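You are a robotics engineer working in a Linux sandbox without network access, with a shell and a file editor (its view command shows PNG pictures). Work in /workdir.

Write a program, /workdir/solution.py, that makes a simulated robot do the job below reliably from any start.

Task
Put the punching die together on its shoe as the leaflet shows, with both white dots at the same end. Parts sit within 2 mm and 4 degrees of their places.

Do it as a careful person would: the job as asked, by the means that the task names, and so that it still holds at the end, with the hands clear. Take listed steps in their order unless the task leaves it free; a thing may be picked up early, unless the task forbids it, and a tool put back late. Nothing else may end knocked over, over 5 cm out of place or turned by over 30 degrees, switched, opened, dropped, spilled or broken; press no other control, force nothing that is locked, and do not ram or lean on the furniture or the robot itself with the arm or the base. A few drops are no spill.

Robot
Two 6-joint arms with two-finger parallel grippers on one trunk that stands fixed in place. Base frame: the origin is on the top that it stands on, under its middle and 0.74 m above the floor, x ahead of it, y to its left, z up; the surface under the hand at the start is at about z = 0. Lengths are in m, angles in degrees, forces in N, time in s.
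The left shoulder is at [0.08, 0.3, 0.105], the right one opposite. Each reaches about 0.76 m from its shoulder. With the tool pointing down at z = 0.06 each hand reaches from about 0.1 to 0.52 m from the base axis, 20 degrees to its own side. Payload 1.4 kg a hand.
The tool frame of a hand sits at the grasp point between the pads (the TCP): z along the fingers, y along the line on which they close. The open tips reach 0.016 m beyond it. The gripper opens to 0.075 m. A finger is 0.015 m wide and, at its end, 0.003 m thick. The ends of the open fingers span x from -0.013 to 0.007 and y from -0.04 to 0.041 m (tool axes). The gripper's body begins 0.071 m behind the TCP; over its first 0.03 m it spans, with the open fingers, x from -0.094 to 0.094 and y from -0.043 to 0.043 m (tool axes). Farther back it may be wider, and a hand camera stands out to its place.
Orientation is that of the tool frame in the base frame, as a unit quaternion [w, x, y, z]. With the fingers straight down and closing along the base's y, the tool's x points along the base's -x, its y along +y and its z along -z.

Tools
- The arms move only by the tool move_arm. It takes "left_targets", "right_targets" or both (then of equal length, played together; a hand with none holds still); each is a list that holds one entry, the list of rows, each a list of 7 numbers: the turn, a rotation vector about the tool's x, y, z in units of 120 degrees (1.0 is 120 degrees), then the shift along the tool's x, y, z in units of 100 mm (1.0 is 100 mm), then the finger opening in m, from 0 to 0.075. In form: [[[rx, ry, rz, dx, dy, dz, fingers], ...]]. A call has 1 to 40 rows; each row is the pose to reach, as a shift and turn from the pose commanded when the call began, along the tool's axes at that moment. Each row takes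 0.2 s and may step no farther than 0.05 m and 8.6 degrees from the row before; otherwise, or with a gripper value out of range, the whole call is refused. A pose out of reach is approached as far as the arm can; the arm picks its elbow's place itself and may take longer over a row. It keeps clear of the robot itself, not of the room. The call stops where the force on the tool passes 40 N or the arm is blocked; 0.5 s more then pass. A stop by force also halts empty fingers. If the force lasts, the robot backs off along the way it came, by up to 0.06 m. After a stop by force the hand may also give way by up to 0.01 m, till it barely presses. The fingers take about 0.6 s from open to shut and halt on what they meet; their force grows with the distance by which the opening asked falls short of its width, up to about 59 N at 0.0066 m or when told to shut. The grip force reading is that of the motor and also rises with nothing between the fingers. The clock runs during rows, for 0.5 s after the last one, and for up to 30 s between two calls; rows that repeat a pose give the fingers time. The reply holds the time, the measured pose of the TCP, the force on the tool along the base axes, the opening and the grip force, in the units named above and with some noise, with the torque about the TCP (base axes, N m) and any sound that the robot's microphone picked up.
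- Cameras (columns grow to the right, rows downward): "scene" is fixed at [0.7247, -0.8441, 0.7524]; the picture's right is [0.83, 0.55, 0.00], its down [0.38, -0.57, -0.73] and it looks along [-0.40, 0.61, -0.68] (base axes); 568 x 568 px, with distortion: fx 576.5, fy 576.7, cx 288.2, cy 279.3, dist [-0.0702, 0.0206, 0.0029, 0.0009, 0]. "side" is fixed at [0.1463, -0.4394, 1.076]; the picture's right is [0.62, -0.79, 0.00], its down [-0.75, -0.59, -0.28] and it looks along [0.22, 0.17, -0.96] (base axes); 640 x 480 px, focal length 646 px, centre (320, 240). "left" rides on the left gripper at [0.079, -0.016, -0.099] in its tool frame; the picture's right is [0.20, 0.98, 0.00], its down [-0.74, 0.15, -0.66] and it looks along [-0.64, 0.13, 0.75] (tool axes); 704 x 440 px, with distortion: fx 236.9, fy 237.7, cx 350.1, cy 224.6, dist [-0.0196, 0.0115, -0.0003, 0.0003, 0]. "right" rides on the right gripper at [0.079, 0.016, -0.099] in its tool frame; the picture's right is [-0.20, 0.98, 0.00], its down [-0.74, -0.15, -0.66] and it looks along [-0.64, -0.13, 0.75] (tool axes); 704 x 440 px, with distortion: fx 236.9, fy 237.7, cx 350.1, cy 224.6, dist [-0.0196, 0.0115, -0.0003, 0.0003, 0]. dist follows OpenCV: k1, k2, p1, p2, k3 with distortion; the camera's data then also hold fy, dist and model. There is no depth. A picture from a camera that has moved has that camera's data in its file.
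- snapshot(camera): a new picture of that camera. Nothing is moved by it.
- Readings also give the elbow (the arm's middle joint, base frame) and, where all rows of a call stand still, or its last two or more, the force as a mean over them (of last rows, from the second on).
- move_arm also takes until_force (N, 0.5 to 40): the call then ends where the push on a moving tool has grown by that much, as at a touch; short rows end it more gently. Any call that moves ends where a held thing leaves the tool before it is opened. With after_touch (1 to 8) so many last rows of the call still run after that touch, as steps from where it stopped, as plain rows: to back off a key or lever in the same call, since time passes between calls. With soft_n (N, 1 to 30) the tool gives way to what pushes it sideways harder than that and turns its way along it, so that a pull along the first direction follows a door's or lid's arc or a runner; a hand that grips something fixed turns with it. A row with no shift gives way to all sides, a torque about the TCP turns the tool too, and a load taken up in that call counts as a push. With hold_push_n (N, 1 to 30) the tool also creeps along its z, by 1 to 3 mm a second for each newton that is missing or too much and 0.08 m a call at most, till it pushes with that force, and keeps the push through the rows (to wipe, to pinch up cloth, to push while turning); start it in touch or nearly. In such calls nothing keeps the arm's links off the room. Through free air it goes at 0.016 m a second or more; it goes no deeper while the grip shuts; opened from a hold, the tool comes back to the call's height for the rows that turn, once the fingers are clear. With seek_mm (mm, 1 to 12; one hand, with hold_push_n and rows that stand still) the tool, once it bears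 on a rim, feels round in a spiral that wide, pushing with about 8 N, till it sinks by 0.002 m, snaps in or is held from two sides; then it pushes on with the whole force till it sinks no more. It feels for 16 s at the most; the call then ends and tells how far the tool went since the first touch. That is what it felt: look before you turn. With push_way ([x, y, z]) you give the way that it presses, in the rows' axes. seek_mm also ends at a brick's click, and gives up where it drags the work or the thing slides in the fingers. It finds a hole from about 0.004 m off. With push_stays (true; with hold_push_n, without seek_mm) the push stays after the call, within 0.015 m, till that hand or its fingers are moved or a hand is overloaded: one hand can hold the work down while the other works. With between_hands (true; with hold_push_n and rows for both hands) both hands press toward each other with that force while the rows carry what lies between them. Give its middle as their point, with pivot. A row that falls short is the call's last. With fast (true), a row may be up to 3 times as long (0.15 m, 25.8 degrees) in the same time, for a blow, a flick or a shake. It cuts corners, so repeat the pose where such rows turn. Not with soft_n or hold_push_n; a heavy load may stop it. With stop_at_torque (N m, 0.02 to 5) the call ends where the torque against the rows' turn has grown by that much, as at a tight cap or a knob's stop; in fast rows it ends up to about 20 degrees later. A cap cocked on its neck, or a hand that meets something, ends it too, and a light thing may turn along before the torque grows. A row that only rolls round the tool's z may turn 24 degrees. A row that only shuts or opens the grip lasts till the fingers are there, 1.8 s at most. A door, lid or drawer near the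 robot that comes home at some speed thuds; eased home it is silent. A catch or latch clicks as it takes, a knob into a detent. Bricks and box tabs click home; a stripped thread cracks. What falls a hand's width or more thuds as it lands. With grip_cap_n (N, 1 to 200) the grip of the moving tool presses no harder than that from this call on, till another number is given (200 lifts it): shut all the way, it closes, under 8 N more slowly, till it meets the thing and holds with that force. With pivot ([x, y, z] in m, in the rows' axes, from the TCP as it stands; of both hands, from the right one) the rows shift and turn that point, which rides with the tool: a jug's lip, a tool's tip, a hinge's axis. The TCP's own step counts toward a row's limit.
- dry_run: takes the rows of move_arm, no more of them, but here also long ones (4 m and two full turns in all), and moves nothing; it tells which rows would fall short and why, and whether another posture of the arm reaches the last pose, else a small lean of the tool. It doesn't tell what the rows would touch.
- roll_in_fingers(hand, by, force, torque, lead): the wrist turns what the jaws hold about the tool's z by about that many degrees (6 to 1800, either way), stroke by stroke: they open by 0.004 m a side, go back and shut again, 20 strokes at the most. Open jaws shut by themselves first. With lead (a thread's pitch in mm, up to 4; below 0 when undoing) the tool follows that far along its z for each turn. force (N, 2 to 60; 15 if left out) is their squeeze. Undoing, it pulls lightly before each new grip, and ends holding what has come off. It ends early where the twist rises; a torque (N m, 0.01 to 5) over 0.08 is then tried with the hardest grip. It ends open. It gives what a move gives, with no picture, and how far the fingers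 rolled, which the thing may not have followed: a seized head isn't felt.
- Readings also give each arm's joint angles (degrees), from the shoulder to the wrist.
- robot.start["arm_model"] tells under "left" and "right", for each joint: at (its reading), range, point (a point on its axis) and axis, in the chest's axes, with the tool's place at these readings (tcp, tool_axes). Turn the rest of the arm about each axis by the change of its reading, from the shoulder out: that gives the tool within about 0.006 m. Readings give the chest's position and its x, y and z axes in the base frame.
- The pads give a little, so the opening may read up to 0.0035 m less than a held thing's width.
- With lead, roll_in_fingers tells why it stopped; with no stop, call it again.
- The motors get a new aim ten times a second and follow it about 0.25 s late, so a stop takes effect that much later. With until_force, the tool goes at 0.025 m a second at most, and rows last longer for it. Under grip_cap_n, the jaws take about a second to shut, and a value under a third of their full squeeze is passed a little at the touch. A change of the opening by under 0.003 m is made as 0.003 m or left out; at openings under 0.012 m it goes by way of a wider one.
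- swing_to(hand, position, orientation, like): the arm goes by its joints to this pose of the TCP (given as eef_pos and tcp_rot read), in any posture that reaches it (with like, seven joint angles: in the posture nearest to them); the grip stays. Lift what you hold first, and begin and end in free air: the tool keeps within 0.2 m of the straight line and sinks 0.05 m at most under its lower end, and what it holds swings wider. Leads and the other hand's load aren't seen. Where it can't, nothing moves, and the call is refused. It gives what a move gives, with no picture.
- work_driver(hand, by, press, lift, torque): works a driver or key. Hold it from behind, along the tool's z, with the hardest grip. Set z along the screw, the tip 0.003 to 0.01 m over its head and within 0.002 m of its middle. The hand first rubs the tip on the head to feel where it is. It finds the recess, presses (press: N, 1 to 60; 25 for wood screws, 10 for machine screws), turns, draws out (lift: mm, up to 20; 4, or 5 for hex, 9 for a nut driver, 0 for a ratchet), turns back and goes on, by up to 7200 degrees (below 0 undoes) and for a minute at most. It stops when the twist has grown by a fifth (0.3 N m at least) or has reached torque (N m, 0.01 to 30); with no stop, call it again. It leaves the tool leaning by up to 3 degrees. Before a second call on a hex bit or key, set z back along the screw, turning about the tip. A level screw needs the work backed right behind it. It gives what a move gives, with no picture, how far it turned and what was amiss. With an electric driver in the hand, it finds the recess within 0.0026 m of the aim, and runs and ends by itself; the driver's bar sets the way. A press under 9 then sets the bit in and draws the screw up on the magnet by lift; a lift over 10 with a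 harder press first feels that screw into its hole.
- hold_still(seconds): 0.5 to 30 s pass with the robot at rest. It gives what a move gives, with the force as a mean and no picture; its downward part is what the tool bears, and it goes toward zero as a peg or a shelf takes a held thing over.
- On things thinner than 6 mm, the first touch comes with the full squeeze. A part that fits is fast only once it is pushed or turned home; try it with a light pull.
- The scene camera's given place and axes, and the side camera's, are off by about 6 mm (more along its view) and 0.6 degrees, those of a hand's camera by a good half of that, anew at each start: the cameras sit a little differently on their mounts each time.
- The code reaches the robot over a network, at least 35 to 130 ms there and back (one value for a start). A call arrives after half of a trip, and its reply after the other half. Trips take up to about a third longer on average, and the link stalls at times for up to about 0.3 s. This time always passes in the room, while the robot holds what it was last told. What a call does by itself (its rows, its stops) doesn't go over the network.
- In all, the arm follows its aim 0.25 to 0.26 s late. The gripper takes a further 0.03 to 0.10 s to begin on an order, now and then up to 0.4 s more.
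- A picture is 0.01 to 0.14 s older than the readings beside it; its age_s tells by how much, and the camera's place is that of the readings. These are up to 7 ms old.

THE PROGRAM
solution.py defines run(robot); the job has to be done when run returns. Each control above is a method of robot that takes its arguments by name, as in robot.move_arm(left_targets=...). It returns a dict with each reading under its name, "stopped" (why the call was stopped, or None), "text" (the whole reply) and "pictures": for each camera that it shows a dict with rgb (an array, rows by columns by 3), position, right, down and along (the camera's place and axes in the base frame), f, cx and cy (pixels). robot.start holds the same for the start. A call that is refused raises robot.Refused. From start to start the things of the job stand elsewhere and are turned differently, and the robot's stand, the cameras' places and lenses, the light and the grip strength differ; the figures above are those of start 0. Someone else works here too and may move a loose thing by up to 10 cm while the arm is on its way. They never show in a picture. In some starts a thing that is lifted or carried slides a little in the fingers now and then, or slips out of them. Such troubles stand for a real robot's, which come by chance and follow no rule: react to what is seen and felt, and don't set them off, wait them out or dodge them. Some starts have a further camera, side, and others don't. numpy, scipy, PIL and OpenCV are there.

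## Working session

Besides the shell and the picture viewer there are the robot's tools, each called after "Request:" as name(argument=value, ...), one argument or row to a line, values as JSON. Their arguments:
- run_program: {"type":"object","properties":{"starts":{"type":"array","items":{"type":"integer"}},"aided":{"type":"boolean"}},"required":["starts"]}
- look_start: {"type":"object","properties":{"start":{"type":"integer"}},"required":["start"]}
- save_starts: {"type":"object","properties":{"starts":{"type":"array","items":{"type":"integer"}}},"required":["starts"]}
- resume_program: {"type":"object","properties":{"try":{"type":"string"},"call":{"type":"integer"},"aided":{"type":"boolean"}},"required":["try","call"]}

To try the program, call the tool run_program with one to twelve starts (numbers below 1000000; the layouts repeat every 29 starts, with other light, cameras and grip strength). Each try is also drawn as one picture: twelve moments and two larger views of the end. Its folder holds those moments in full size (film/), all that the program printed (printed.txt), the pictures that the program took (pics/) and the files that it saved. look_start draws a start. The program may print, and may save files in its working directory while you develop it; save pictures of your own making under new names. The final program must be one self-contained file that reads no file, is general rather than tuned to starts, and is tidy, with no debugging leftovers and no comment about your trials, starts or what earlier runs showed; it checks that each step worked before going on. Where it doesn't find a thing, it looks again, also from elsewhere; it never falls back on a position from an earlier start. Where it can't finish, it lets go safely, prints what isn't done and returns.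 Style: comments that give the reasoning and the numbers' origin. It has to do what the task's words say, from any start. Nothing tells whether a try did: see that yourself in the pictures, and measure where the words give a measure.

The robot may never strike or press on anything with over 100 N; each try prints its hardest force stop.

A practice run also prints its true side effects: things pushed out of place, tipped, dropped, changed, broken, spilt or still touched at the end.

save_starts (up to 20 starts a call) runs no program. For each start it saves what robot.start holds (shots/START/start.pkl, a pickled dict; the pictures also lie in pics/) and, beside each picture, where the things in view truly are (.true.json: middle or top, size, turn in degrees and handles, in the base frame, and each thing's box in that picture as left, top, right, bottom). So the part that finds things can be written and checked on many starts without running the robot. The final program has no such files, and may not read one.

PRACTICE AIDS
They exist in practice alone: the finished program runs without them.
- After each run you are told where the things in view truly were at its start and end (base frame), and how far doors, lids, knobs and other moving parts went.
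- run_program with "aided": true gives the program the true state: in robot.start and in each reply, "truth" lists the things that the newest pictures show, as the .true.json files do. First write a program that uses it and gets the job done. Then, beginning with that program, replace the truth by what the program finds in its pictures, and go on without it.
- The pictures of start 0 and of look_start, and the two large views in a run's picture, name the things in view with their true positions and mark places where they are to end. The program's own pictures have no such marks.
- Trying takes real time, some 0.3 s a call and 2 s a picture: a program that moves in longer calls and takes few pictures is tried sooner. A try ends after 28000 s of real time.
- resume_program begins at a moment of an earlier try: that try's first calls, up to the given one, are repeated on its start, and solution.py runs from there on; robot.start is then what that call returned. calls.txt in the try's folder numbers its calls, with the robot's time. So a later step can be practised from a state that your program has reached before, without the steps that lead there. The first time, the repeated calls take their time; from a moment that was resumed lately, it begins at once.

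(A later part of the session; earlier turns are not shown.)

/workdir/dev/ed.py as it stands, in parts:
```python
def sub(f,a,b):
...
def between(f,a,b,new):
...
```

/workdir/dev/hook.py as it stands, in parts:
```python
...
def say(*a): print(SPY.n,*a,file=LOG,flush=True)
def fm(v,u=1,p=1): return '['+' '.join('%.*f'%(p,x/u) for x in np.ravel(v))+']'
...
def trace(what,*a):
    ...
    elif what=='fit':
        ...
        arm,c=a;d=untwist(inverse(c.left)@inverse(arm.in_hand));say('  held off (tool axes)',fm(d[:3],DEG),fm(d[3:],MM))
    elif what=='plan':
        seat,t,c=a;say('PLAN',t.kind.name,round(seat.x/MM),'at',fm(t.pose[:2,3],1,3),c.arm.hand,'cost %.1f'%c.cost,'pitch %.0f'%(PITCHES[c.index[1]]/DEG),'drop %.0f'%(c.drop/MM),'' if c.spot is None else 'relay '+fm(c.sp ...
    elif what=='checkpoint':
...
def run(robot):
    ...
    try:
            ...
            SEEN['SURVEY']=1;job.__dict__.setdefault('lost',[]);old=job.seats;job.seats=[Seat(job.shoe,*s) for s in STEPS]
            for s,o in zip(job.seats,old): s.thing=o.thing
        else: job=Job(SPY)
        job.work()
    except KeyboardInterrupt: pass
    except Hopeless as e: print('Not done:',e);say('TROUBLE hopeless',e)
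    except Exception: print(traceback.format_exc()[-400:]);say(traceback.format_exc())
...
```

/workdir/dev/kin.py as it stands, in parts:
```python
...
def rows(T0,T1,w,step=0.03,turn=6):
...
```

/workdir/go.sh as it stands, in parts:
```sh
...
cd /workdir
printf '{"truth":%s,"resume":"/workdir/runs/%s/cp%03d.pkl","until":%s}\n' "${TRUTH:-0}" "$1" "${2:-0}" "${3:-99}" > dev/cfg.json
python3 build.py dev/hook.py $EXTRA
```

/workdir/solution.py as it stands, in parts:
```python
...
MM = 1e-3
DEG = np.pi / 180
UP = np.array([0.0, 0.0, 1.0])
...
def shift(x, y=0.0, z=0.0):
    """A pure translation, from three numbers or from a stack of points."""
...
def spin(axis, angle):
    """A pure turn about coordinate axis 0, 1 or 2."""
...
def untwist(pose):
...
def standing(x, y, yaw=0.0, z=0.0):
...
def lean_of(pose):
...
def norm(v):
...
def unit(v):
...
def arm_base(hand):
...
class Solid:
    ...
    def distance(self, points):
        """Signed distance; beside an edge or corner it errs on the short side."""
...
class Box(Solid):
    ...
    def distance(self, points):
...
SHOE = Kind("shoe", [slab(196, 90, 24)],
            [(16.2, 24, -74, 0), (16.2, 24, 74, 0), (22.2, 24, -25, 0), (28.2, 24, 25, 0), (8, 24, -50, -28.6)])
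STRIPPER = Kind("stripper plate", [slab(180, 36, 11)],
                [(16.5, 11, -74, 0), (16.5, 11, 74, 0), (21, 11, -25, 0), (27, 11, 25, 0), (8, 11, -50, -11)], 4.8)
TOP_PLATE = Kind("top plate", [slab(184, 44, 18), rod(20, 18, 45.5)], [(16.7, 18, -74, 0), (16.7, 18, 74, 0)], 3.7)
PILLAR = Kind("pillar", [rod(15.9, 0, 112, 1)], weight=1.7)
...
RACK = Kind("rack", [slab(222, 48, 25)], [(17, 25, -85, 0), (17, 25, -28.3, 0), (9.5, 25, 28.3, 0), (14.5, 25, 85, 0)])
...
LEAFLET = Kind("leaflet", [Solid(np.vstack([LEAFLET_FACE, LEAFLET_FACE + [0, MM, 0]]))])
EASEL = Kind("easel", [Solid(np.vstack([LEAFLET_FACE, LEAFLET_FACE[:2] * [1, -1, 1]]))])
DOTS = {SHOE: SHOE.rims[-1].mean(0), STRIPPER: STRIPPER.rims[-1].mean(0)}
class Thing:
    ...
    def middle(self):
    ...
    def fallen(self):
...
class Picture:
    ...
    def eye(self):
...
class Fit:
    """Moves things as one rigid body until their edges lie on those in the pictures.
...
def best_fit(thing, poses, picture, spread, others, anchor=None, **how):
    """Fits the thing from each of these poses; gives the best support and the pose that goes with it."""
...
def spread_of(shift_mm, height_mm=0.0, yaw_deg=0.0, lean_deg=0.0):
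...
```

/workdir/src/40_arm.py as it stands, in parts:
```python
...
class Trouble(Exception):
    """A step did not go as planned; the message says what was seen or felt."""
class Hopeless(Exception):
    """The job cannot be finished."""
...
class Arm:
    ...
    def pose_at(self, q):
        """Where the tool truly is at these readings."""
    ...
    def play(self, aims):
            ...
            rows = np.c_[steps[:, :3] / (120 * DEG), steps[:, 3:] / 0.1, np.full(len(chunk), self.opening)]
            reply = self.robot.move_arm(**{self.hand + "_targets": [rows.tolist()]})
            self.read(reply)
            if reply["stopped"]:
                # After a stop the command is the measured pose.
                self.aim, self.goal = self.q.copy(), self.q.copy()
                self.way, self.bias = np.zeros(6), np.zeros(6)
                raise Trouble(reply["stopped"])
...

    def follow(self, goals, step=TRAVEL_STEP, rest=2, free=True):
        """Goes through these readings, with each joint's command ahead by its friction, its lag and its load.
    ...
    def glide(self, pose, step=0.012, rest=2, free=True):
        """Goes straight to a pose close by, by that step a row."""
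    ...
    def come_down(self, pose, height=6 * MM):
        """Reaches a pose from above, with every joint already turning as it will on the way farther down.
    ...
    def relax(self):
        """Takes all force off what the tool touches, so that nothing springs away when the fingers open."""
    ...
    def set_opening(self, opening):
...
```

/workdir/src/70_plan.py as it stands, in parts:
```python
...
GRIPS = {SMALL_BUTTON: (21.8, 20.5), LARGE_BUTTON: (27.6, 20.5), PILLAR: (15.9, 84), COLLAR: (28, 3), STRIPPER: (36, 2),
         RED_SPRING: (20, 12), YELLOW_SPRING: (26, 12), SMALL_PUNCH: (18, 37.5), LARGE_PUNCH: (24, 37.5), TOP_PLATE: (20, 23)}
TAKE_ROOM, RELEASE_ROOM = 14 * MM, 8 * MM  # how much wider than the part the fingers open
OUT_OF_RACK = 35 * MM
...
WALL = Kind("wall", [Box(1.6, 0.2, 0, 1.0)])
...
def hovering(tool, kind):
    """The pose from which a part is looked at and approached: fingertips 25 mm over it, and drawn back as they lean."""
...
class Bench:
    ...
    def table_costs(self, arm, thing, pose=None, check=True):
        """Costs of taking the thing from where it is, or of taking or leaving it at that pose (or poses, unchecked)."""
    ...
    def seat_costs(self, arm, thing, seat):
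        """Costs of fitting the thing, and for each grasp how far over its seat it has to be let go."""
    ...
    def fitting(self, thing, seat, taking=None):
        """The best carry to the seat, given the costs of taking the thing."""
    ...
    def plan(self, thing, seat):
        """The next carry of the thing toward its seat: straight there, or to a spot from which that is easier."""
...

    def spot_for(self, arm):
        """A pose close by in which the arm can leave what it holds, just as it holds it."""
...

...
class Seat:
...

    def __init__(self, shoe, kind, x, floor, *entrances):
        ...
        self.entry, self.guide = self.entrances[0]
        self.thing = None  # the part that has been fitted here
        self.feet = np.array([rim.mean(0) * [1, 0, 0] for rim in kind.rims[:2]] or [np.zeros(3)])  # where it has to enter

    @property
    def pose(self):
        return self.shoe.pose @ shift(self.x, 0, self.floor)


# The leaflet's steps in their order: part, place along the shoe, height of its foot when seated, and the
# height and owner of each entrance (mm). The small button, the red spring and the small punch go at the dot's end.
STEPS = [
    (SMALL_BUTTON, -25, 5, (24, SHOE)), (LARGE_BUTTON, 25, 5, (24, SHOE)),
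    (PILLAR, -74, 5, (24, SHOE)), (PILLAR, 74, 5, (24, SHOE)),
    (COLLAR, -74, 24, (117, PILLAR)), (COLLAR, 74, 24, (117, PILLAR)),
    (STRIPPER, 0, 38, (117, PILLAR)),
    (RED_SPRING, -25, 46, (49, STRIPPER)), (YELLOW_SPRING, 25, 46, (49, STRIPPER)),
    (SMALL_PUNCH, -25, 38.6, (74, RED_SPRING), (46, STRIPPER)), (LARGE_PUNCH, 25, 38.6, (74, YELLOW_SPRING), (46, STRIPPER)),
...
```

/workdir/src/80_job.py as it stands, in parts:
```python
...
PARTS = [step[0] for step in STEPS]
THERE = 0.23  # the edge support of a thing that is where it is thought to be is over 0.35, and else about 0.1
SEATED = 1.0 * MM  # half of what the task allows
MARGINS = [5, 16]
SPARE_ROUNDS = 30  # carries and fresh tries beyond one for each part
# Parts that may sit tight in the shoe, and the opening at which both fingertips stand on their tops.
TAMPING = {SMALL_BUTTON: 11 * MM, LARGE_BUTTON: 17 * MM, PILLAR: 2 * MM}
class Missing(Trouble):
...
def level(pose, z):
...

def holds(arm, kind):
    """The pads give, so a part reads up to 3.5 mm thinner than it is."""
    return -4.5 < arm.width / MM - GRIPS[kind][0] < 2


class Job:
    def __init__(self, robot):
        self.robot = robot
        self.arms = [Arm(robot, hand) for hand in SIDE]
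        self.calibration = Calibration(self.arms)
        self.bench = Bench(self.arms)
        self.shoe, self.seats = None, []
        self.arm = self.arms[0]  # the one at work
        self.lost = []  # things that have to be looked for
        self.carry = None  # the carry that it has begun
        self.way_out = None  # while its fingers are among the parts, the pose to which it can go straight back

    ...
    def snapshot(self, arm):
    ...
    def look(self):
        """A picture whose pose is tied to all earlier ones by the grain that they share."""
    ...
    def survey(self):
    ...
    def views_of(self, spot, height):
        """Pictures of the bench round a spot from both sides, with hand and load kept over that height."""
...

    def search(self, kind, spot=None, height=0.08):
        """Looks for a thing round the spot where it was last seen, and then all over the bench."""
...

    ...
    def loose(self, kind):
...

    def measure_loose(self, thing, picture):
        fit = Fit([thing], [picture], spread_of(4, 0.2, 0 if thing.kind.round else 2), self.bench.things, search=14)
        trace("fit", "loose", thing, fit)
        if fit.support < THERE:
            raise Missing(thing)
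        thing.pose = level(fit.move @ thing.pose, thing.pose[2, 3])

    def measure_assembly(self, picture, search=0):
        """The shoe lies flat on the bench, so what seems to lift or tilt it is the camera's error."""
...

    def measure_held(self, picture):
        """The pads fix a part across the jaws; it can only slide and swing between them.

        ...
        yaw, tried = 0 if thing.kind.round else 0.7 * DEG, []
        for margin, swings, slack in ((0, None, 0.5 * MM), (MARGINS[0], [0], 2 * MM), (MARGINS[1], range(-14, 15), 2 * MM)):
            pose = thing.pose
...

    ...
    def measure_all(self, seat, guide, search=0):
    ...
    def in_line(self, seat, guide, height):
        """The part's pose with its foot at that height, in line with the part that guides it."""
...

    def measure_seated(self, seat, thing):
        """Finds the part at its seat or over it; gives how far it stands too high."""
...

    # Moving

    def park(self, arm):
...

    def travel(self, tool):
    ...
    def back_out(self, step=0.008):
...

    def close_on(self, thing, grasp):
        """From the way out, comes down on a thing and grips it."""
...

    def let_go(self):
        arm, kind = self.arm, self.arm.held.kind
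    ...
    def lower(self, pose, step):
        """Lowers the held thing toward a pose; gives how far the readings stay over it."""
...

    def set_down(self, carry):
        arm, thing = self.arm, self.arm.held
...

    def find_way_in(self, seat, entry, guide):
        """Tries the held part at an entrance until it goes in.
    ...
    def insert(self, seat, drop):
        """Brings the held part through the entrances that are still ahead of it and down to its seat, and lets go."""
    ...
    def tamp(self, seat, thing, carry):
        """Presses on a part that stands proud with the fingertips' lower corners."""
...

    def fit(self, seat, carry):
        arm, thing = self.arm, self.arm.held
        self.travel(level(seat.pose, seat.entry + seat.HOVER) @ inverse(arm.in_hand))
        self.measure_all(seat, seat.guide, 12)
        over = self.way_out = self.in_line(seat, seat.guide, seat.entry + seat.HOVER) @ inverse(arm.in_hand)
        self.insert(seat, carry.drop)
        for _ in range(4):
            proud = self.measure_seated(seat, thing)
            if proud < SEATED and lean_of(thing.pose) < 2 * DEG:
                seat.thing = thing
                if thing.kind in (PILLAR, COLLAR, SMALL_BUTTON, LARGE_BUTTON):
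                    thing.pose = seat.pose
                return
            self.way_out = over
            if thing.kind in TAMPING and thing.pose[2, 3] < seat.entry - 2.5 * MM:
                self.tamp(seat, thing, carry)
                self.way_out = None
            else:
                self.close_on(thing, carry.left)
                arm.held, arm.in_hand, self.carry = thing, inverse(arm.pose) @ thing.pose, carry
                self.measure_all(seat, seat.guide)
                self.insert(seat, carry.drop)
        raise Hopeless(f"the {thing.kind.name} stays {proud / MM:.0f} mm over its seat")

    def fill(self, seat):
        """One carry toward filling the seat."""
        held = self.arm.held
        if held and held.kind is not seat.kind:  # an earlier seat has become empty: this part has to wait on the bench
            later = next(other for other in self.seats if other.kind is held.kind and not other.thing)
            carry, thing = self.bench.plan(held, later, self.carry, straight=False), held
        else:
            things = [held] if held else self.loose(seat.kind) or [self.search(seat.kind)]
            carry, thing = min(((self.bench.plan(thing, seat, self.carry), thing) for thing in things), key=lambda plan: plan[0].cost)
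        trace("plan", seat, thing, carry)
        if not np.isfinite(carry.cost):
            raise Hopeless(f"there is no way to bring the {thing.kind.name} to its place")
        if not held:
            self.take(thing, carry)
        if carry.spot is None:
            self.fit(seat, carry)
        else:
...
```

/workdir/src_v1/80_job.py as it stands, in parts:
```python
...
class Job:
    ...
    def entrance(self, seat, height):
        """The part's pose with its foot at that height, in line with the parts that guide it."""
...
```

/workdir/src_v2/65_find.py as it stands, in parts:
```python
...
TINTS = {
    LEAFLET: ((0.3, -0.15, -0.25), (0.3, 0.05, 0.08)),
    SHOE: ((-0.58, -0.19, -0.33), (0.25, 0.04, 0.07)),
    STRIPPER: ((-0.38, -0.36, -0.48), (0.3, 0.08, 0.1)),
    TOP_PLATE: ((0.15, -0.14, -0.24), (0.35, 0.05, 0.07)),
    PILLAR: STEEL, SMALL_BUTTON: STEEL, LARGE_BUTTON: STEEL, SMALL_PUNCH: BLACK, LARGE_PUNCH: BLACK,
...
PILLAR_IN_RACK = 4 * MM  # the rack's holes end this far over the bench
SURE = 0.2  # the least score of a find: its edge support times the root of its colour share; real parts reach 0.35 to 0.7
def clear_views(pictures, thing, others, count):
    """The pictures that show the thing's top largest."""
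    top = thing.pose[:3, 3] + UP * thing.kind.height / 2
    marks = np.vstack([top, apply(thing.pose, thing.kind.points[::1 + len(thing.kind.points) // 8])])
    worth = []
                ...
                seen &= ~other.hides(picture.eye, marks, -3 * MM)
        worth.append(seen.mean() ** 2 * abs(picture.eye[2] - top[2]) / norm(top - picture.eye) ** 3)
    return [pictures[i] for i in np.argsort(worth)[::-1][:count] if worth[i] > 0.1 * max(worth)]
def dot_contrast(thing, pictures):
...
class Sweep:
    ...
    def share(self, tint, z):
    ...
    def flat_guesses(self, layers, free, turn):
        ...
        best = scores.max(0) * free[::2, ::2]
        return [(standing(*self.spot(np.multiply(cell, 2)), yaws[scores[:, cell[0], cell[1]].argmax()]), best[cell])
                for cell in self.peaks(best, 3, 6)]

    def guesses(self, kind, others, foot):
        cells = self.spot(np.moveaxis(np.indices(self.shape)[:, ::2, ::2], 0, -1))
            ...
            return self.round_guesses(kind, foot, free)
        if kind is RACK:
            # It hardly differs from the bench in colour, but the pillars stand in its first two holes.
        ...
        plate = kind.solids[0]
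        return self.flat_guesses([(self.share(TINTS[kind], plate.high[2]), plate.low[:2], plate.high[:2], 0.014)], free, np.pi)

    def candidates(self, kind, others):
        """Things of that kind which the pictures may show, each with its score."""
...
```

```bash
cd /workdir && cat > dev/x2.py <<'E'
from ed import *
F='src/65_find.py'
sub(F,"    top = thing.pose[:3, 3] + UP * thing.kind.height / 2\n    marks = np.vstack([top,","    marks = np.vstack([thing.middle,")
sub(F,"abs(picture.eye[2] - top[2]) / norm(top - picture.eye) ** 3)","abs(picture.eye[2] - thing.middle[2]) / norm(thing.middle - picture.eye) ** 3)")
between(F,'    def guesses(self','        if kind is RACK:','''    def free(self, kind, others, floor):
        """The cells in which a thing could rest at that height: clear of the others, and over one if off the bench."""
        cells = self.spot(np.moveaxis(np.indices(self.shape)[:, ::2, ::2], 0, -1))
        over, under = (np.dstack([cells, np.full(cells.shape[:2], floor + z * MM)]) for z in (5, -3))
        free = np.full(cells.shape[:2], True) if floor < 0.01 else np.any([other.distance(under) < 0 for other in others], 0)
        for other in others:
            if {kind, other.kind} != {PILLAR, RACK}:
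                free &= other.distance(over) > 4 * MM
        return cv2.resize(free.astype(np.float32), self.shape[::-1], interpolation=cv2.INTER_NEAREST)

    def guesses(self, kind, others, floor):
        free = self.free(kind, others, floor)
        if kind.round:
            return self.round_guesses(kind, floor, free)
''')
between(F,'    def candidates(self',None,'''    def standing_things(self, kind, others, floor):
        """Things of that kind which the pictures may show upright at that height, each with its score."""
        for pose, colour in self.guesses(kind, others, floor):
            thing = Thing(kind, pose)
            views = clear_views(self.pictures, thing, others, 5)
            reaches = (10, 6, 4, 2.5) if kind is LEAFLET else (5, 3, 1.5)
            fit = Fit([thing], views, spread_of(4 if kind.round else 8, yaw_deg=0 if kind.round else 3), others, reaches=reaches)
            thing.pose = fit.move @ thing.pose
            if kind in DOTS:
                if dot_contrast(thing, views[:3]) < 0:
                    thing.pose = thing.pose @ spin(2, np.pi)
                fit = Fit([thing], views, spread_of(3, yaw_deg=2), others, reaches=(3, 1.5))
                thing.pose = fit.move @ thing.pose
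            yield fit.support * np.sqrt(colour), thing

    def lying_things(self, kind, others, floor):
        """Likewise for a round part that has fallen over. Its colour tells the way it lies only if it is long."""
        radius = kind.solids[0].r
        corner = np.array([kind.height / 2, 0.8 * radius])
        layer = self.share(TINTS[kind], floor + radius), -corner, corner, 0.014
        for pose, colour in self.flat_guesses([layer], self.free(None, others, floor), np.pi):
            pose = shift(floor * UP) @ pose
            thing = Thing(kind, pose @ kind.lying)
            views = clear_views(self.pictures, thing, others, 4)
            if views:
                turns = np.array([-4, 0, 4] if kind is PILLAR else range(0, 360, 20)) * DEG
                thing.pose = best_fit(thing, pose @ spin(2, turns) @ kind.lying, views[0], spread_of(5, yaw_deg=6), others, pose, search=14)[1]
                # It may rest on something, which takes a fit in height and slope as well.
                fits = [Fit([thing], views, spread, others, shift(thing.middle), reaches=(7, 4, 2.5, 1.5))
                        for spread in (spread_of(3, 0, 4), spread_of(4, 4, 4, 5))]
                fit = fits[int(fits[1].support > fits[0].support + 0.08)]
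                thing.pose = fit.move @ thing.pose
                yield fit.support * np.sqrt(colour), thing

    def find(self, kinds, others):
        """One upright thing for each entry of kinds, as far as they are found. Large ones first: they hide small ones."""
        things = []
        flat = [[kind] for kind in kinds if not kind.round and kind is not RACK]
        for group in flat + [[kind for kind in kinds if kind.round], [RACK] * (RACK in kinds)]:
            found = [one for kind in dict.fromkeys(group)
                     for one in self.standing_things(kind, others + things, PILLAR_IN_RACK * (kind is PILLAR))]
            for score, thing in sorted(found, key=lambda one: -one[0]):
                taken = any(other.kind.round and norm(other.pose[:2, 3] - thing.pose[:2, 3]) < 0.018 for other in others + things)
                if score > SURE and thing.kind in group and not (taken and thing.kind.round):
                    group.remove(thing.kind)
                    things.append(thing)
                    if thing.kind is LEAFLET:
                        others = others + [Thing(EASEL, thing.pose)]
        return things

    def anyhow(self, kind, others):
        """All things of a kind that the pictures may show: upright or fallen, on the bench or on something flat."""
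        floors = [0.0] + [PILLAR_IN_RACK] * (kind is PILLAR)
        floors += [other.pose[2, 3] + other.kind.solids[0].high[2] for other in others
                   if other.kind in (SHOE, RACK, STRIPPER, TOP_PLATE) and kind is not SHOE]
        for floor in floors:
            if self.free(kind, others, floor).any():
                yield from self.standing_things(kind, others, floor)
                if kind.round and floor != PILLAR_IN_RACK:
                    yield from self.lying_things(kind, others, floor)
''')
sub(F,'''        return [(standing(*self.spot(np.multiply(cell, 2)), yaws[scores[:, cell[0], cell[1]].argmax()]), best[cell])''','''        return [(standing(*self.spot(np.multiply(cell, 2)), yaws[scores[:, cell[0], cell[1]].argmax()]), best[cell])''')
sub(F,'''        return self.flat_guesses([(self.share(TINTS[kind], plate.high[2]), plate.low[:2], plate.high[:2], 0.014)], free, np.pi)''',
'''        layer = self.share(TINTS[kind], floor + plate.high[2]), plate.low[:2], plate.high[:2], 0.014
        return [(shift(floor * UP) @ pose, score) for pose, score in self.flat_guesses([layer], free, np.pi)]''')

F='src/80_job.py'
between(F,'THERE = 0.23','# Parts that may sit tight','''# The edge support of a thing that is where it is thought to be is mostly over CLEAR. Of nothing it is about 0.1,
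# and of the same thing in another posture it can be anything in between.
THERE, CLEAR = 0.23, 0.42
SEATED = 1.2 * MM  # the task allows 2, and a picture tells a height to about 0.5
SPARE_ROUNDS = 36  # carries and fresh tries beyond one for each part
''')
between(F,'def holds(','class Job:','''def holds(arm, kind):
    """The pads give, so a part reads up to 3.5 mm thinner than it is."""
    return -4.5 < arm.width / MM - GRIPS[kind][0] < 2


def confirm(thing, support):
    """A weak match will do only once the thing has been looked for from other sides and found there again."""
    if support < (THERE if thing.doubted else CLEAR):
        raise Missing(thing)


''')
sub(F,"        self.carry = None  # the carry that it has begun\n","        self.carry = None  # the carry that may be taken up again with what is in the fingers\n")
between(F,'    def search(self','    @property\n    def assembly','''    def lodged_things(self, kind, pictures):
        """Things of that kind which the pictures may show on the way down to an empty seat, each with its score."""
        for seat in self.seats:
            if seat.kind is kind and not seat.thing:
                thing = Thing(kind, seat.pose)
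                views = clear_views(pictures, thing, self.bench.things, 3)
                for picture in views:
                    thing = Thing(kind, self.along_guide(seat, thing, picture)[1])
                    fit = Fit([thing], views, spread_of(0.7, 1, 0 if kind.round else 0.2, 1), self.bench.things, reaches=(2.5, 1.5))
                    thing.pose = fit.move @ thing.pose
                    if seat.has_entered(thing):
                        yield fit.support * (0.8 if fit.support > CLEAR else 0.5), thing

    def search(self, kind, spot=None, height=0.08, ruled_out=()):
        """Looks for a thing round the spot where it was last seen, and then all over the bench."""
        spots = np.array(list(itertools.product((0.22, 0.45), np.linspace(-0.55, 0.55, 6))))
        if spot is not None:
            spots = [spot] + sorted(spots, key=lambda other: norm(other - spot))
        others = self.bench.things + [thing for thing in self.bench.fixed if thing.kind is not WALL]
        pictures, best = [], (0, None)
        for spot in spots:
            if not self.arm.held:
                self.arm = min(self.arms, key=lambda arm: norm(spot - arm_base(arm.hand)[:2]) - 0.1 * (arm is self.arm))
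            pictures = pictures[-4:] + self.views_of(spot, height)
            reach = 0.2 + kind.radius
            found = [*Sweep(pictures, spot - reach, spot + reach).anyhow(kind, others), *self.lodged_things(kind, pictures)]
            trace("search", kind, spot, found)
            best = max([best] + [(score, thing) for score, thing in found
                                 if all(norm(thing.middle - place) > 0.01 for place in ruled_out)], key=lambda one: one[0])
            if best[0] > 1.5 * SURE:
                break
        if best[0] < SURE:
            raise Hopeless(f"the {kind.name} cannot be found")
        self.bench.things.append(best[1])
        return best[1]

    def find_again(self, thing):
        """Finds a thing that has been moved or has fallen. What has been fitted to the shoe moves with it."""
        group = self.assembly if thing is self.shoe else [thing]
        self.bench.things = [other for other in self.bench.things if other not in group]
        height = max(part.kind.height + part.pose[2, 3] for part in group) if thing is self.shoe else thing.kind.height
        found = self.search(thing.kind, thing.middle[:2], height + 0.03, [thing.middle] * (thing.doubted > 2))
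        thing.doubted = thing.doubted + 1 if norm(found.middle - thing.middle) < 0.01 else 0
        move = found.pose @ inverse(thing.pose)
        self.bench.things[-1:] = group
        for part in group:
            part.pose = move @ part.pose
        for seat in self.seats:
            if seat.kind is thing.kind and seat.is_filled_by(thing):
                seat.thing = thing

''')
between(F,'    def measure_loose(','    def measure_assembly(','''    def measure_loose(self, thing, picture):
        fit = Fit([thing], [picture], spread_of(4, yaw_deg=3 * thing.directed), self.bench.things, thing.ground, search=14)
        trace("fit", "loose", thing, fit)
        confirm(thing, fit.support)
        thing.pose = fit.move @ thing.pose

''')
sub(F,"((0, None, 0.5 * MM), (MARGINS[0], [0], 2 * MM), (MARGINS[1], range(-14, 15), 2 * MM))","((0, None, 0.5 * MM), (3, [0], 2 * MM), (17, range(-14, 15), 2 * MM))")
between(F,'    def measure_seated(','    # Moving','''    def along_guide(self, seat, thing, picture):
        """The edge support and the pose of the best fit between the seat and its entrance."""
        spread = spread_of(0.3, 3, 0 if thing.kind.round else 0.2, 0.5)
        poses = [self.in_line(seat, seat.guide, z) for z in np.arange(seat.floor, seat.entry + 4 * MM, 4 * MM)]
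        best = best_fit(thing, poses[:1], picture, spread, self.bench.things)
        return best if best[0] > 1.4 * CLEAR else best_fit(thing, poses, picture, spread, self.bench.things)

    def measure_seated(self, seat, thing):
        """Finds the part at its seat or over it. Springs and punches stand loose, so they are checked on as well."""
        picture = self.look()
        self.measure_assembly(picture)
        support, pose = self.along_guide(seat, thing, picture)
        trace("note", "proud", round((pose[2, 3] - seat.floor) / MM, 1), "lean", round(lean_of(pose) / DEG, 1), "support", round(support, 2))
        confirm(thing, support * seat.has_entered(Thing(thing.kind, pose)))
        thing.pose = pose
        for other in self.assembly:
            if other.kind.round and other.pose[2, 3] > 30 * MM and not other.doubted and thing.kind is not TOP_PLATE:
                fit = Fit([other], [picture], spread_of(0.7, 0.5, 0, 1), self.bench.things, reaches=(2.5, 1.5))
                trace("fit", "earlier", other, fit)
                if fit.count > 30 and fit.support < THERE:
                    self.lost.append(other)

''')
between(F,'    def close_on(','    def let_go(','''    def hover_over(self, thing, carry, opening):
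        self.arm = carry.arm
        self.arm.opening = opening
        self.travel(hovering(thing.pose @ carry.taken, thing.kind))
        self.measure_loose(thing, self.look())
        self.way_out = hovering(thing.pose @ carry.taken, thing.kind)

    def close_on(self, thing, grasp):
        """From the way out, comes down on a thing and shuts the fingers."""
        arm, tool = self.arm, thing.pose @ grasp
        away = (self.way_out - tool)[:3, 3]
        arm.come_down(shift(0.7 * away) @ tool, 0.3 * away[2])
        arm.glide(shift(unit(away) * 5 * MM) @ tool, 0.008)
        arm.glide(tool, 0.003, free=False)
        arm.set_opening(0)
        trace("note", f"width {arm.width / MM:.1f} of {GRIPS[thing.kind][0]:.1f}")

    def take(self, thing, carry):
        arm, kind = carry.arm, thing.kind
        self.hover_over(thing, carry, GRIPS[kind][0] * MM + TAKE_ROOM)
        self.close_on(thing, carry.taken)
        if not holds(arm, kind):
            raise Missing(thing)
        picture = self.look()
        thing.doubted = 1
        self.measure_loose(thing, picture)
        if kind is PILLAR:
            self.way_out = shift(OUT_OF_RACK * UP) @ thing.pose @ carry.taken
        thing.pose, thing.doubted = thing.pose @ carry.taken @ inverse(carry.left), 0
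        arm.held, arm.in_hand, self.carry = thing, inverse(picture.tool) @ thing.pose, carry
        trace("held", arm, carry)
        self.back_out(0.006)

    def drag(self, thing, drag):
        arm = drag.arm
        self.hover_over(thing, drag, drag.opening)
        self.close_on(thing, drag.taken)
        if arm.width / MM < GRIPS[thing.kind][0] - 8:
            raise Missing(thing)
        trace("look", self, self.snapshot(arm))
        self.lost.append(thing)  # it may turn in so loose a grasp
        # A little of its weight is taken, which keeps the fingertips off the bench.
        tools = shift(2 * MM * UP) @ drag.path[1:] @ drag.taken
        arm.follow(arm.reach(tools), 0.01, free=False)
        thing.pose, self.way_out = drag.path[-1], hovering(tools[-1], thing.kind)
        trace("look", self, self.snapshot(arm))
        arm.set_opening(drag.opening)
        self.back_out()

''')
between(F,'    def set_down(','    def find_way_in(','''    def set_down(self, spot):
        arm, thing = self.arm, self.arm.held
        hover = hovering(spot @ inverse(arm.in_hand), thing.kind)
        self.travel(hover)
        self.measure_held(self.look())
        self.way_out = hover
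        arm.come_down(shift(5 * MM * UP) @ spot @ inverse(arm.in_hand))
        self.lower(shift(-2 * MM * UP) @ spot, 1.5 * MM)
        arm.relax()
        thing.pose = level(thing.pose, 0)
        self.let_go()

''')
between(F,'    def fit(self, seat',None,'''    def fit(self, seat, carry):
        arm, thing = self.arm, self.arm.held
        self.travel(level(seat.pose, seat.entry + seat.HOVER) @ inverse(arm.in_hand))
        self.measure_all(seat, seat.guide, 12)
        self.way_out = self.in_line(seat, seat.guide, seat.entry + seat.HOVER) @ inverse(arm.in_hand)
        self.insert(seat, carry.drop)
        self.settle(seat, thing, carry)

    def settle(self, seat, thing, carry):
        """From over the seat, looks whether a part that has been let go is home, and helps it down until it is."""
        arm, over = self.arm, self.arm.pose_at(self.arm.goal)
        self.measure_seated(seat, thing)
        while not seat.is_filled_by(thing):
            seat.helped += 1
            if seat.helped > 5:
                raise Hopeless(f"the {thing.kind.name} stays {(thing.pose[2, 3] - seat.floor) / MM:.0f} mm over its seat")
            self.way_out = over
            if thing.kind in TAMPING and thing.pose[2, 3] < seat.entry - 2.5 * MM:
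                self.tamp(seat, thing, carry)
                self.back_out()
            else:
                self.close_on(thing, carry.left)
                if not holds(arm, thing.kind):
                    raise Missing(thing)
                arm.held, arm.in_hand, self.carry = thing, inverse(arm.pose) @ thing.pose, carry
                self.measure_all(seat, seat.guide)
                self.insert(seat, carry.drop)
            self.measure_seated(seat, thing)
        seat.thing, thing.doubted = thing, 0
        if seat.floor < 30 * MM:  # the shoe itself locates it, better than a picture does
            thing.pose = seat.pose

    def fill(self, seat):
        """One carry toward filling the seat, or another one for the same kind of part."""
        if self.arm.held:
            # After a mishap a part is put down and taken afresh, unless it was the shoe that had been moved.
            carry, self.carry = self.carry, None
            if carry and carry.spot is None and self.arm.held.kind is seat.kind and self.bench.still_fits(carry, seat):
                return self.fit(seat, carry)
            return self.set_down(self.bench.spot_for(self.arm))
        things = self.loose(seat.kind) or [self.search(seat.kind)]
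        for thing, other in itertools.product(things, self.seats):
            if other.kind is thing.kind and not other.thing and other.has_entered(thing):
                carry = self.bench.fitting(thing, other)[0]
                self.arm = carry.arm
                self.arm.opening = GRIPS[thing.kind][0] * MM + RELEASE_ROOM
                self.travel(self.in_line(other, other.guide, other.entry + other.HOVER) @ carry.left)
                return self.settle(other, thing, carry)
        carry, thing = self.bench.choose(things, seat)
        trace("plan", seat, thing, carry)
        if not np.isfinite(carry.cost):
            raise Hopeless(f"there is no way to bring the {thing.kind.name} to its place")
        if isinstance(carry, Drag):
            return self.drag(thing, carry)
        self.take(thing, carry)
        return self.fit(seat, carry) if carry.spot is None else self.set_down(carry.spot)

    def recover(self, trouble):
        """Gets the hand clear, and notes what has to be looked for."""
        arm = self.arm
        if not isinstance(trouble, Missing):
            self.carry = None
        elif trouble.thing not in self.lost:
            self.lost.append(trouble.thing)
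        if arm.held:
            arm.set_opening(0)
            if not holds(arm, arm.held.kind):
                self.lost.append(arm.held)
                arm.held = None
        if not arm.held and arm.opening == 0:
            arm.set_opening(arm.width + TAKE_ROOM)
        self.back_out()

    def work(self):
        trouble = None
        for _ in range(len(STEPS) + SPARE_ROUNDS):
            try:
                if trouble:
                    self.recover(trouble)
                    trouble = None
                if not self.seats:
                    self.survey()
                for seat in self.seats:
                    if seat.thing in self.lost:
                        seat.thing = None
                while self.lost:
                    self.find_again(self.lost[-1])
                    self.lost.pop()
                seat = next((seat for seat in self.seats if not seat.thing), None)
                if seat is None:
                    return
                trace("checkpoint", self)
                self.fill(seat)
            except Trouble as error:
                trace("trouble", self, error)
                trouble = error
        raise Hopeless(f"too much went wrong; last of all, {trouble}")

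    def leave(self):
        """Puts down what is still held and takes both hands away."""
        for _ in range(4):
            try:
                self.recover(None)
                if self.arm.held:
                    self.set_down(self.bench.spot_for(self.arm))
                for arm in self.arms:
                    self.park(arm)
                return
            except (Trouble, Hopeless) as error:
                print("While leaving:", error)


def run(robot):
    job = Job(robot)
    try:
        job.work()
    except Hopeless as reason:
        print(f"Not done: {reason}.")
        print("Still to be fitted:", ", ".join(seat.kind.name for seat in job.seats if not seat.thing) or "all parts")
    finally:
        job.leave()
''')
F='src/70_plan.py'
sub(F,'''        self.thing = None  # the part that has been fitted here
''','''        self.thing = None  # the part that has been fitted here
        self.helped = 0  # how often it had to be helped down after it was let go
''')
sub(F,'''        return self.shoe.pose @ shift(self.x, 0, self.floor)
''','''        return self.shoe.pose @ shift(self.x, 0, self.floor)

    def has_entered(self, thing):
        """Whether a part is upright in line with the seat, between it and the entrance."""
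        offset = (thing.pose - self.pose)[:3, 3]
        return lean_of(thing.pose) < 8 * DEG and norm(offset[:2]) < 3 * MM and -2.5 * MM < offset[2] < self.entry - self.floor + 4 * MM

    def is_filled_by(self, thing):
        """The task allows 2 mm and 4 degrees; a picture tells a height to about 0.5 mm and a lean to 1 degree."""
        return self.has_entered(thing) and thing.pose[2, 3] < self.floor + 1.2 * MM and lean_of(thing.pose) < 2.5 * DEG
''')
sub('src/80_job.py',"SEATED = 1.2 * MM  # the task allows 2, and a picture tells a height to about 0.5\n","")
sub(F,'    def spot_for(self','''    def choose(self, things, seat):
        """The best carry or drag for any of these things, and that thing. One that lies may be stood on either end."""
        def plans(planner):
            for thing in things:
                poses = [thing.pose]
                if thing.fallen and len(thing.kind.solids) == 1:
                    poses.append(thing.pose @ shift(thing.kind.height * UP) @ spin(0, np.pi))
                for thing.pose in poses:
                    yield planner(thing), thing, thing.pose

        for planner in (lambda thing: self.plan(thing, seat), self.plan_drag):
            best, thing, pose = min(plans(planner), key=lambda plan: plan[0].cost)
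            thing.pose = pose
            if np.isfinite(best.cost):
                break
        return best, thing

    def still_fits(self, carry, seat):
        costs, drops = self.seat_costs(carry.arm, carry.arm.held, seat)
        carry.drop = drops[carry.index[1:]]
        return costs[carry.index[1:]] < carry.cost + 3

    def spot_for(self''')
sub('src/40_arm.py','''            reply = self.robot.move_arm(**{self.hand + "_targets": [rows.tolist()]})
''','''            try:
                reply = self.robot.move_arm(**{self.hand + "_targets": [rows.tolist()]})
            except self.robot.Refused as refusal:
                self.goal = self.q.copy()
                raise Trouble(f"a move was refused: {refusal}") from refusal
''')
H='dev/hook.py'
sub(H,"    elif what=='plan':\n","""    elif what=='search':
        k,spot,found=a;say('  note search',k.name,fm(spot,1,2),*['%.2f%s%s'%(s,'L' if t.fallen else 'U',fm(t.middle,MM,0)) for s,t in sorted(found,key=lambda x:-x[0])[:3]],'t %.0f'%(time.time()-T0))
    elif what=='plan' and isinstance(a[2],Drag):
        seat,t,c=a
        if c.arm: T=t.pose@c.taken;say('PLAN relay drag',t.kind.name,fm(t.middle[:2],1,3),c.arm.hand,'cost %.1f pitch %.0f roll %.0f skew %.0f'%(c.cost,np.arccos(-T[2,2])/DEG,np.arcsin(T[2,1])/DEG,np.arcsin(c.taken[0,1])/DEG*(not t.kind.round)),fm((c.path[-1]-t.pose)[:2,3],MM,0),'turn %.0f'%(untwist(c.path[-1]@inverse(t.pose))[2]/DEG))
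    elif what=='plan':
""")
sub(H,"        job.work()\n","        if CFG.get('test'): globals()[CFG['test']](job)\n        else: job.work();job.leave()\n")
sub(H,"say('TROUBLE hopeless',e)","say('TROUBLE hopeless',e);job.leave()")
sub(H,"            for s,o in zip(job.seats,old): s.thing=o.thing\n","            for s,o in zip(job.seats,old): s.thing=o.thing\n            for t in job.bench.things: t.__dict__.setdefault('doubted',0)\n")
sub('go.sh','''"until":%s}\\n' "${TRUTH:-0}" "$1" "${2:-0}" "${3:-99}"''','''"until":%s,"test":"%s"}\\n' "${TRUTH:-0}" "$1" "${2:-0}" "${3:-99}" "$TEST"''')
E
cd dev && python3 x2.py && cd .. && cat > dev/tests.py <<'E'
def far(job):
    job.survey();l=job.bench
    seat,thing=max(((s,t) for s in job.seats for t in job.loose(s.kind)),key=lambda x:not np.isfinite(np.min([l.table_costs(a,x[1]) for a in job.arms])))
    say('far thing',thing.kind.name)
    for _ in range(5):
        try:
            trace('checkpoint',job)
            carry,thing=l.choose([thing],seat);trace('plan',seat,thing,carry)
            if isinstance(carry,Drag): job.drag(thing,carry)
            else:
                job.take(thing,carry);job.set_down(l.spot_for(job.arm));break
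        except Trouble as e: trace('trouble',job,e);job.recover(e)
        while job.lost: job.find_again(job.lost.pop())
    job.leave()
E
TEST=far EXTRA=dev/tests.py ./go.sh none 0 && python3 -m pyflakes solution.py 2>/dev/null | head
```

```text
(no output)
```

Request:
run_program(
  starts=[43,40,34,56],
  aided=true,
)

```text
start 43: the program ran to its end; ended at 276 s after 122 calls; force stops 0; side effects: none; picture: runs/022_start43/film.png
truly, at the start (base frame, m): die shoe middle [0.401, 0.121, 0.012], turned -135.0 degrees; guide pillar middle [0.566, 0.396, 0.06], turned -135.0 degrees; spacer collar middle [0.289, 0.021, 0.007], turned 1.0 degrees; guide pillar middle [0.525, 0.356, 0.06], turned -135.0 degrees; spacer collar middle [0.441, -0.018, 0.007], turned 31.0 degrees; small die button middle [0.207, 0.17, 0.014], turned 6.0 degrees; red die spring middle [0.238, 0.202, 0.014], turned -54.0 degrees; small punch middle [0.598, 0.356, 0.023], turned 13.0 degrees; large die button middle [0.338, 0.2, 0.014], turned -97.0 degrees; yellow die spring middle [0.267, -0.042, 0.014], turned -130.0 degrees; large punch middle [0.455, 0.383, 0.023], turned -37.0 degrees; stripper plate middle [0.681, 0.265, 0.006], turned -92.0 degrees; top plate middle [0.201, -0.117, 0.023], turned -25.0 degrees; strip stock carton middle [0.247, -0.431, 0.035], turned -139.0 degrees; leaflet middle [0.564, -0.106, 0.133], turned -136.0 degrees
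truly, at the end (base frame, m): die shoe middle [0.401, 0.121, 0.012], turned -135.0 degrees; guide pillar middle [0.566, 0.396, 0.06], turned -135.0 degrees; spacer collar middle [0.289, 0.021, 0.007], turned 1.0 degrees; guide pillar middle [0.525, 0.356, 0.06], turned -135.0 degrees; spacer collar middle [0.441, -0.018, 0.007], turned 31.0 degrees; small die button middle [0.207, 0.17, 0.014], turned 6.0 degrees; red die spring middle [0.238, 0.202, 0.014], turned -54.0 degrees; small punch middle [0.598, 0.356, 0.023], turned 13.0 degrees; large die button middle [0.338, 0.2, 0.014], turned -97.0 degrees; yellow die spring middle [0.267, -0.042, 0.014], turned -130.0 degrees; large punch middle [0.455, 0.383, 0.023], turned -37.0 degrees; stripper plate middle [0.494, 0.476, 0.006], turned -160.0 degrees; top plate middle [0.201, -0.117, 0.023], turned -25.0 degrees; strip stock carton middle [0.247, -0.431, 0.035], turned -139.0 degrees
calls 122 real 274

start 40: the program ran to its end; ended at 228 s after 95 calls; force stops 0; side effects: none; picture: runs/022_start40/film.png
truly, at the start (base frame, m): die shoe middle [0.405, -0.137, 0.012], turned -108.0 degrees; guide pillar middle [0.17, 0.0, 0.06], turned -45.0 degrees; spacer collar middle [0.548, -0.225, 0.007], turned -99.0 degrees; guide pillar middle [0.21, -0.04, 0.06], turned -45.0 degrees; spacer collar middle [0.496, -0.371, 0.007], turned 108.0 degrees; small die button middle [0.503, -0.286, 0.014], turned 51.0 degrees; red die spring middle [0.542, -0.501, 0.014], turned -23.0 degrees; small punch middle [0.305, -0.043, 0.023], turned -17.0 degrees; large die button middle [0.792, -0.265, 0.014], turned 160.0 degrees; yellow die spring middle [0.426, -0.349, 0.014], turned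 -113.0 degrees; large punch middle [0.19, -0.292, 0.023], turned -32.0 degrees; stripper plate middle [0.324, 0.142, 0.006], turned 0.0 degrees; top plate middle [0.635, -0.345, 0.023], turned -72.0 degrees; spotting blue tin middle [0.339, 0.339, 0.03], turned -45.0 degrees; leaflet middle [0.622, -0.004, 0.133], turned -37.0 degrees
truly, at the end (base frame, m): die shoe middle [0.405, -0.137, 0.012], turned -108.0 degrees; guide pillar middle [0.17, 0.0, 0.06], turned -45.0 degrees; spacer collar middle [0.548, -0.225, 0.007], turned -99.0 degrees; guide pillar middle [0.21, -0.04, 0.06], turned -45.0 degrees; spacer collar middle [0.496, -0.371, 0.007], turned 108.0 degrees; small die button middle [0.503, -0.286, 0.014], turned 51.0 degrees; red die spring middle [0.542, -0.501, 0.014], turned -23.0 degrees; small punch middle [0.305, -0.043, 0.023], turned -17.0 degrees; large die button middle [0.773, -0.27, 0.014], turned 110.0 degrees; yellow die spring middle [0.426, -0.349, 0.014], turned -113.0 degrees; large punch middle [0.19, -0.292, 0.023], turned -32.0 degrees; stripper plate middle [0.324, 0.142, 0.006], turned 0.0 degrees; top plate middle [0.635, -0.345, 0.023], turned -72.0 degrees; spotting blue tin middle [0.339, 0.339, 0.03], turned -45.0 degrees
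calls 95 real 232

start 34: the program ran to its end; ended at 176 s after 77 calls; force stops 0; side effects: none; picture: runs/022_start34/film.png
truly, at the start (base frame, m): die shoe middle [0.385, 0.101, 0.012], turned -34.0 degrees; guide pillar middle [0.566, 0.396, 0.06], turned -135.0 degrees; spacer collar middle [0.222, 0.201, 0.007], turned 107.0 degrees; guide pillar middle [0.525, 0.356, 0.06], turned -135.0 degrees; spacer collar middle [0.18, -0.066, 0.007], turned -39.0 degrees; small die button middle [0.445, 0.187, 0.014], turned -110.0 degrees; red die spring middle [0.109, 0.015, 0.014], turned -36.0 degrees; small punch middle [0.458, 0.243, 0.023], turned -61.0 degrees; large die button middle [0.298, -0.013, 0.014], turned 10.0 degrees; yellow die spring middle [0.194, -0.006, 0.014], turned 69.0 degrees; large punch middle [0.406, 0.259, 0.023], turned -3.0 degrees; stripper plate middle [0.635, 0.299, 0.006], turned 80.0 degrees; top plate middle [0.213, -0.18, 0.023], turned -148.0 degrees; strip stock carton middle [0.247, -0.431, 0.035], turned -139.0 degrees; leaflet middle [0.538, -0.096, 0.133], turned -134.0 degrees
truly, at the end (base frame, m): die shoe middle [0.385, 0.101, 0.012], turned -34.0 degrees; guide pillar middle [0.566, 0.396, 0.06], turned -135.0 degrees; spacer collar middle [0.222, 0.201, 0.007], turned 107.0 degrees; guide pillar middle [0.525, 0.356, 0.06], turned -135.0 degrees; spacer collar middle [0.18, -0.066, 0.007], turned -39.0 degrees; small die button middle [0.445, 0.187, 0.014], turned -110.0 degrees; red die spring middle [0.109, 0.015, 0.014], turned -36.0 degrees; small punch middle [0.458, 0.243, 0.023], turned -61.0 degrees; large die button middle [0.298, -0.013, 0.014], turned 10.0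 degrees; yellow die spring middle [0.194, -0.006, 0.014], turned 69.0 degrees; large punch middle [0.406, 0.259, 0.023], turned -3.0 degrees; stripper plate middle [0.579, 0.269, 0.006], turned 50.0 degrees; top plate middle [0.213, -0.18, 0.023], turned -148.0 degrees; strip stock carton middle [0.247, -0.431, 0.035], turned -139.0 degrees
calls 77 real 180

start 56: the program ran to its end; ended at 291 s after 127 calls; force stops 0; side effects: none; picture: runs/022_start56/film.png
truly, at the start (base frame, m): die shoe middle [0.367, -0.119, 0.012], turned 53.0 degrees; guide pillar middle [0.099, 0.071, 0.06], turned -45.0 degrees; spacer collar middle [0.317, -0.01, 0.007], turned 5.0 degrees; guide pillar middle [0.139, 0.03, 0.06], turned -45.0 degrees; spacer collar middle [0.549, -0.296, 0.007], turned 159.0 degrees; small die button middle [0.707, -0.309, 0.014], turned 4.0 degrees; red die spring middle [0.426, -0.234, 0.014], turned 11.0 degrees; small punch middle [0.161, -0.045, 0.023], turned 109.0 degrees; large die button middle [0.594, -0.215, 0.014], turned -83.0 degrees; yellow die spring middle [0.724, -0.135, 0.014], turned 64.0 degrees; large punch middle [0.169, -0.168, 0.023], turned -12.0 degrees; stripper plate middle [0.244, 0.214, 0.006], turned 160.0 degrees; top plate middle [0.39, -0.363, 0.023], turned -176.0 degrees; spotting blue tin middle [0.269, 0.41, 0.03], turned -45.0 degrees; leaflet middle [0.557, 0.06, 0.133], turned -43.0 degrees
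truly, at the end (base frame, m): die shoe middle [0.367, -0.119, 0.012], turned 53.0 degrees; guide pillar middle [0.099, 0.071, 0.06], turned -45.0 degrees; spacer collar middle [0.317, -0.01, 0.007], turned 5.0 degrees; guide pillar middle [0.139, 0.03, 0.06], turned -45.0 degrees; spacer collar middle [0.549, -0.296, 0.007], turned 159.0 degrees; small die button middle [0.707, -0.309, 0.014], turned 4.0 degrees; red die spring middle [0.426, -0.234, 0.014], turned 11.0 degrees; small punch middle [0.161, -0.045, 0.023], turned 109.0 degrees; large die button middle [0.594, -0.215, 0.014], turned -83.0 degrees; yellow die spring middle [0.748, -0.106, 0.014], turned -20.0 degrees; large punch middle [0.169, -0.168, 0.023], turned -12.0 degrees; stripper plate middle [0.244, 0.214, 0.006], turned 160.0 degrees; top plate middle [0.39, -0.363, 0.023], turned -176.0 degrees; spotting blue tin middle [0.269, 0.41, 0.03], turned -45.0 degrees
g,carry)
                               ~~~~~~~~^^^^^^^^^^^^^
  File "solution.py", line 1917, in drag
    self.hover_over(thing, drag, drag.opening)
    ~~~~~~~~~~~~~~~^^^^^^^^^^^^^^^^^^^^^^^^^^^
  File "solution.py", line 1884, in hover_over
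    self.arm.opening = opening
    ^^^^^^^^^^^^^^^^
AttributeError: 'NoneType' object has no attribute 'opening' and no __dict__ for setting new attributes

calls 127 real 281
```

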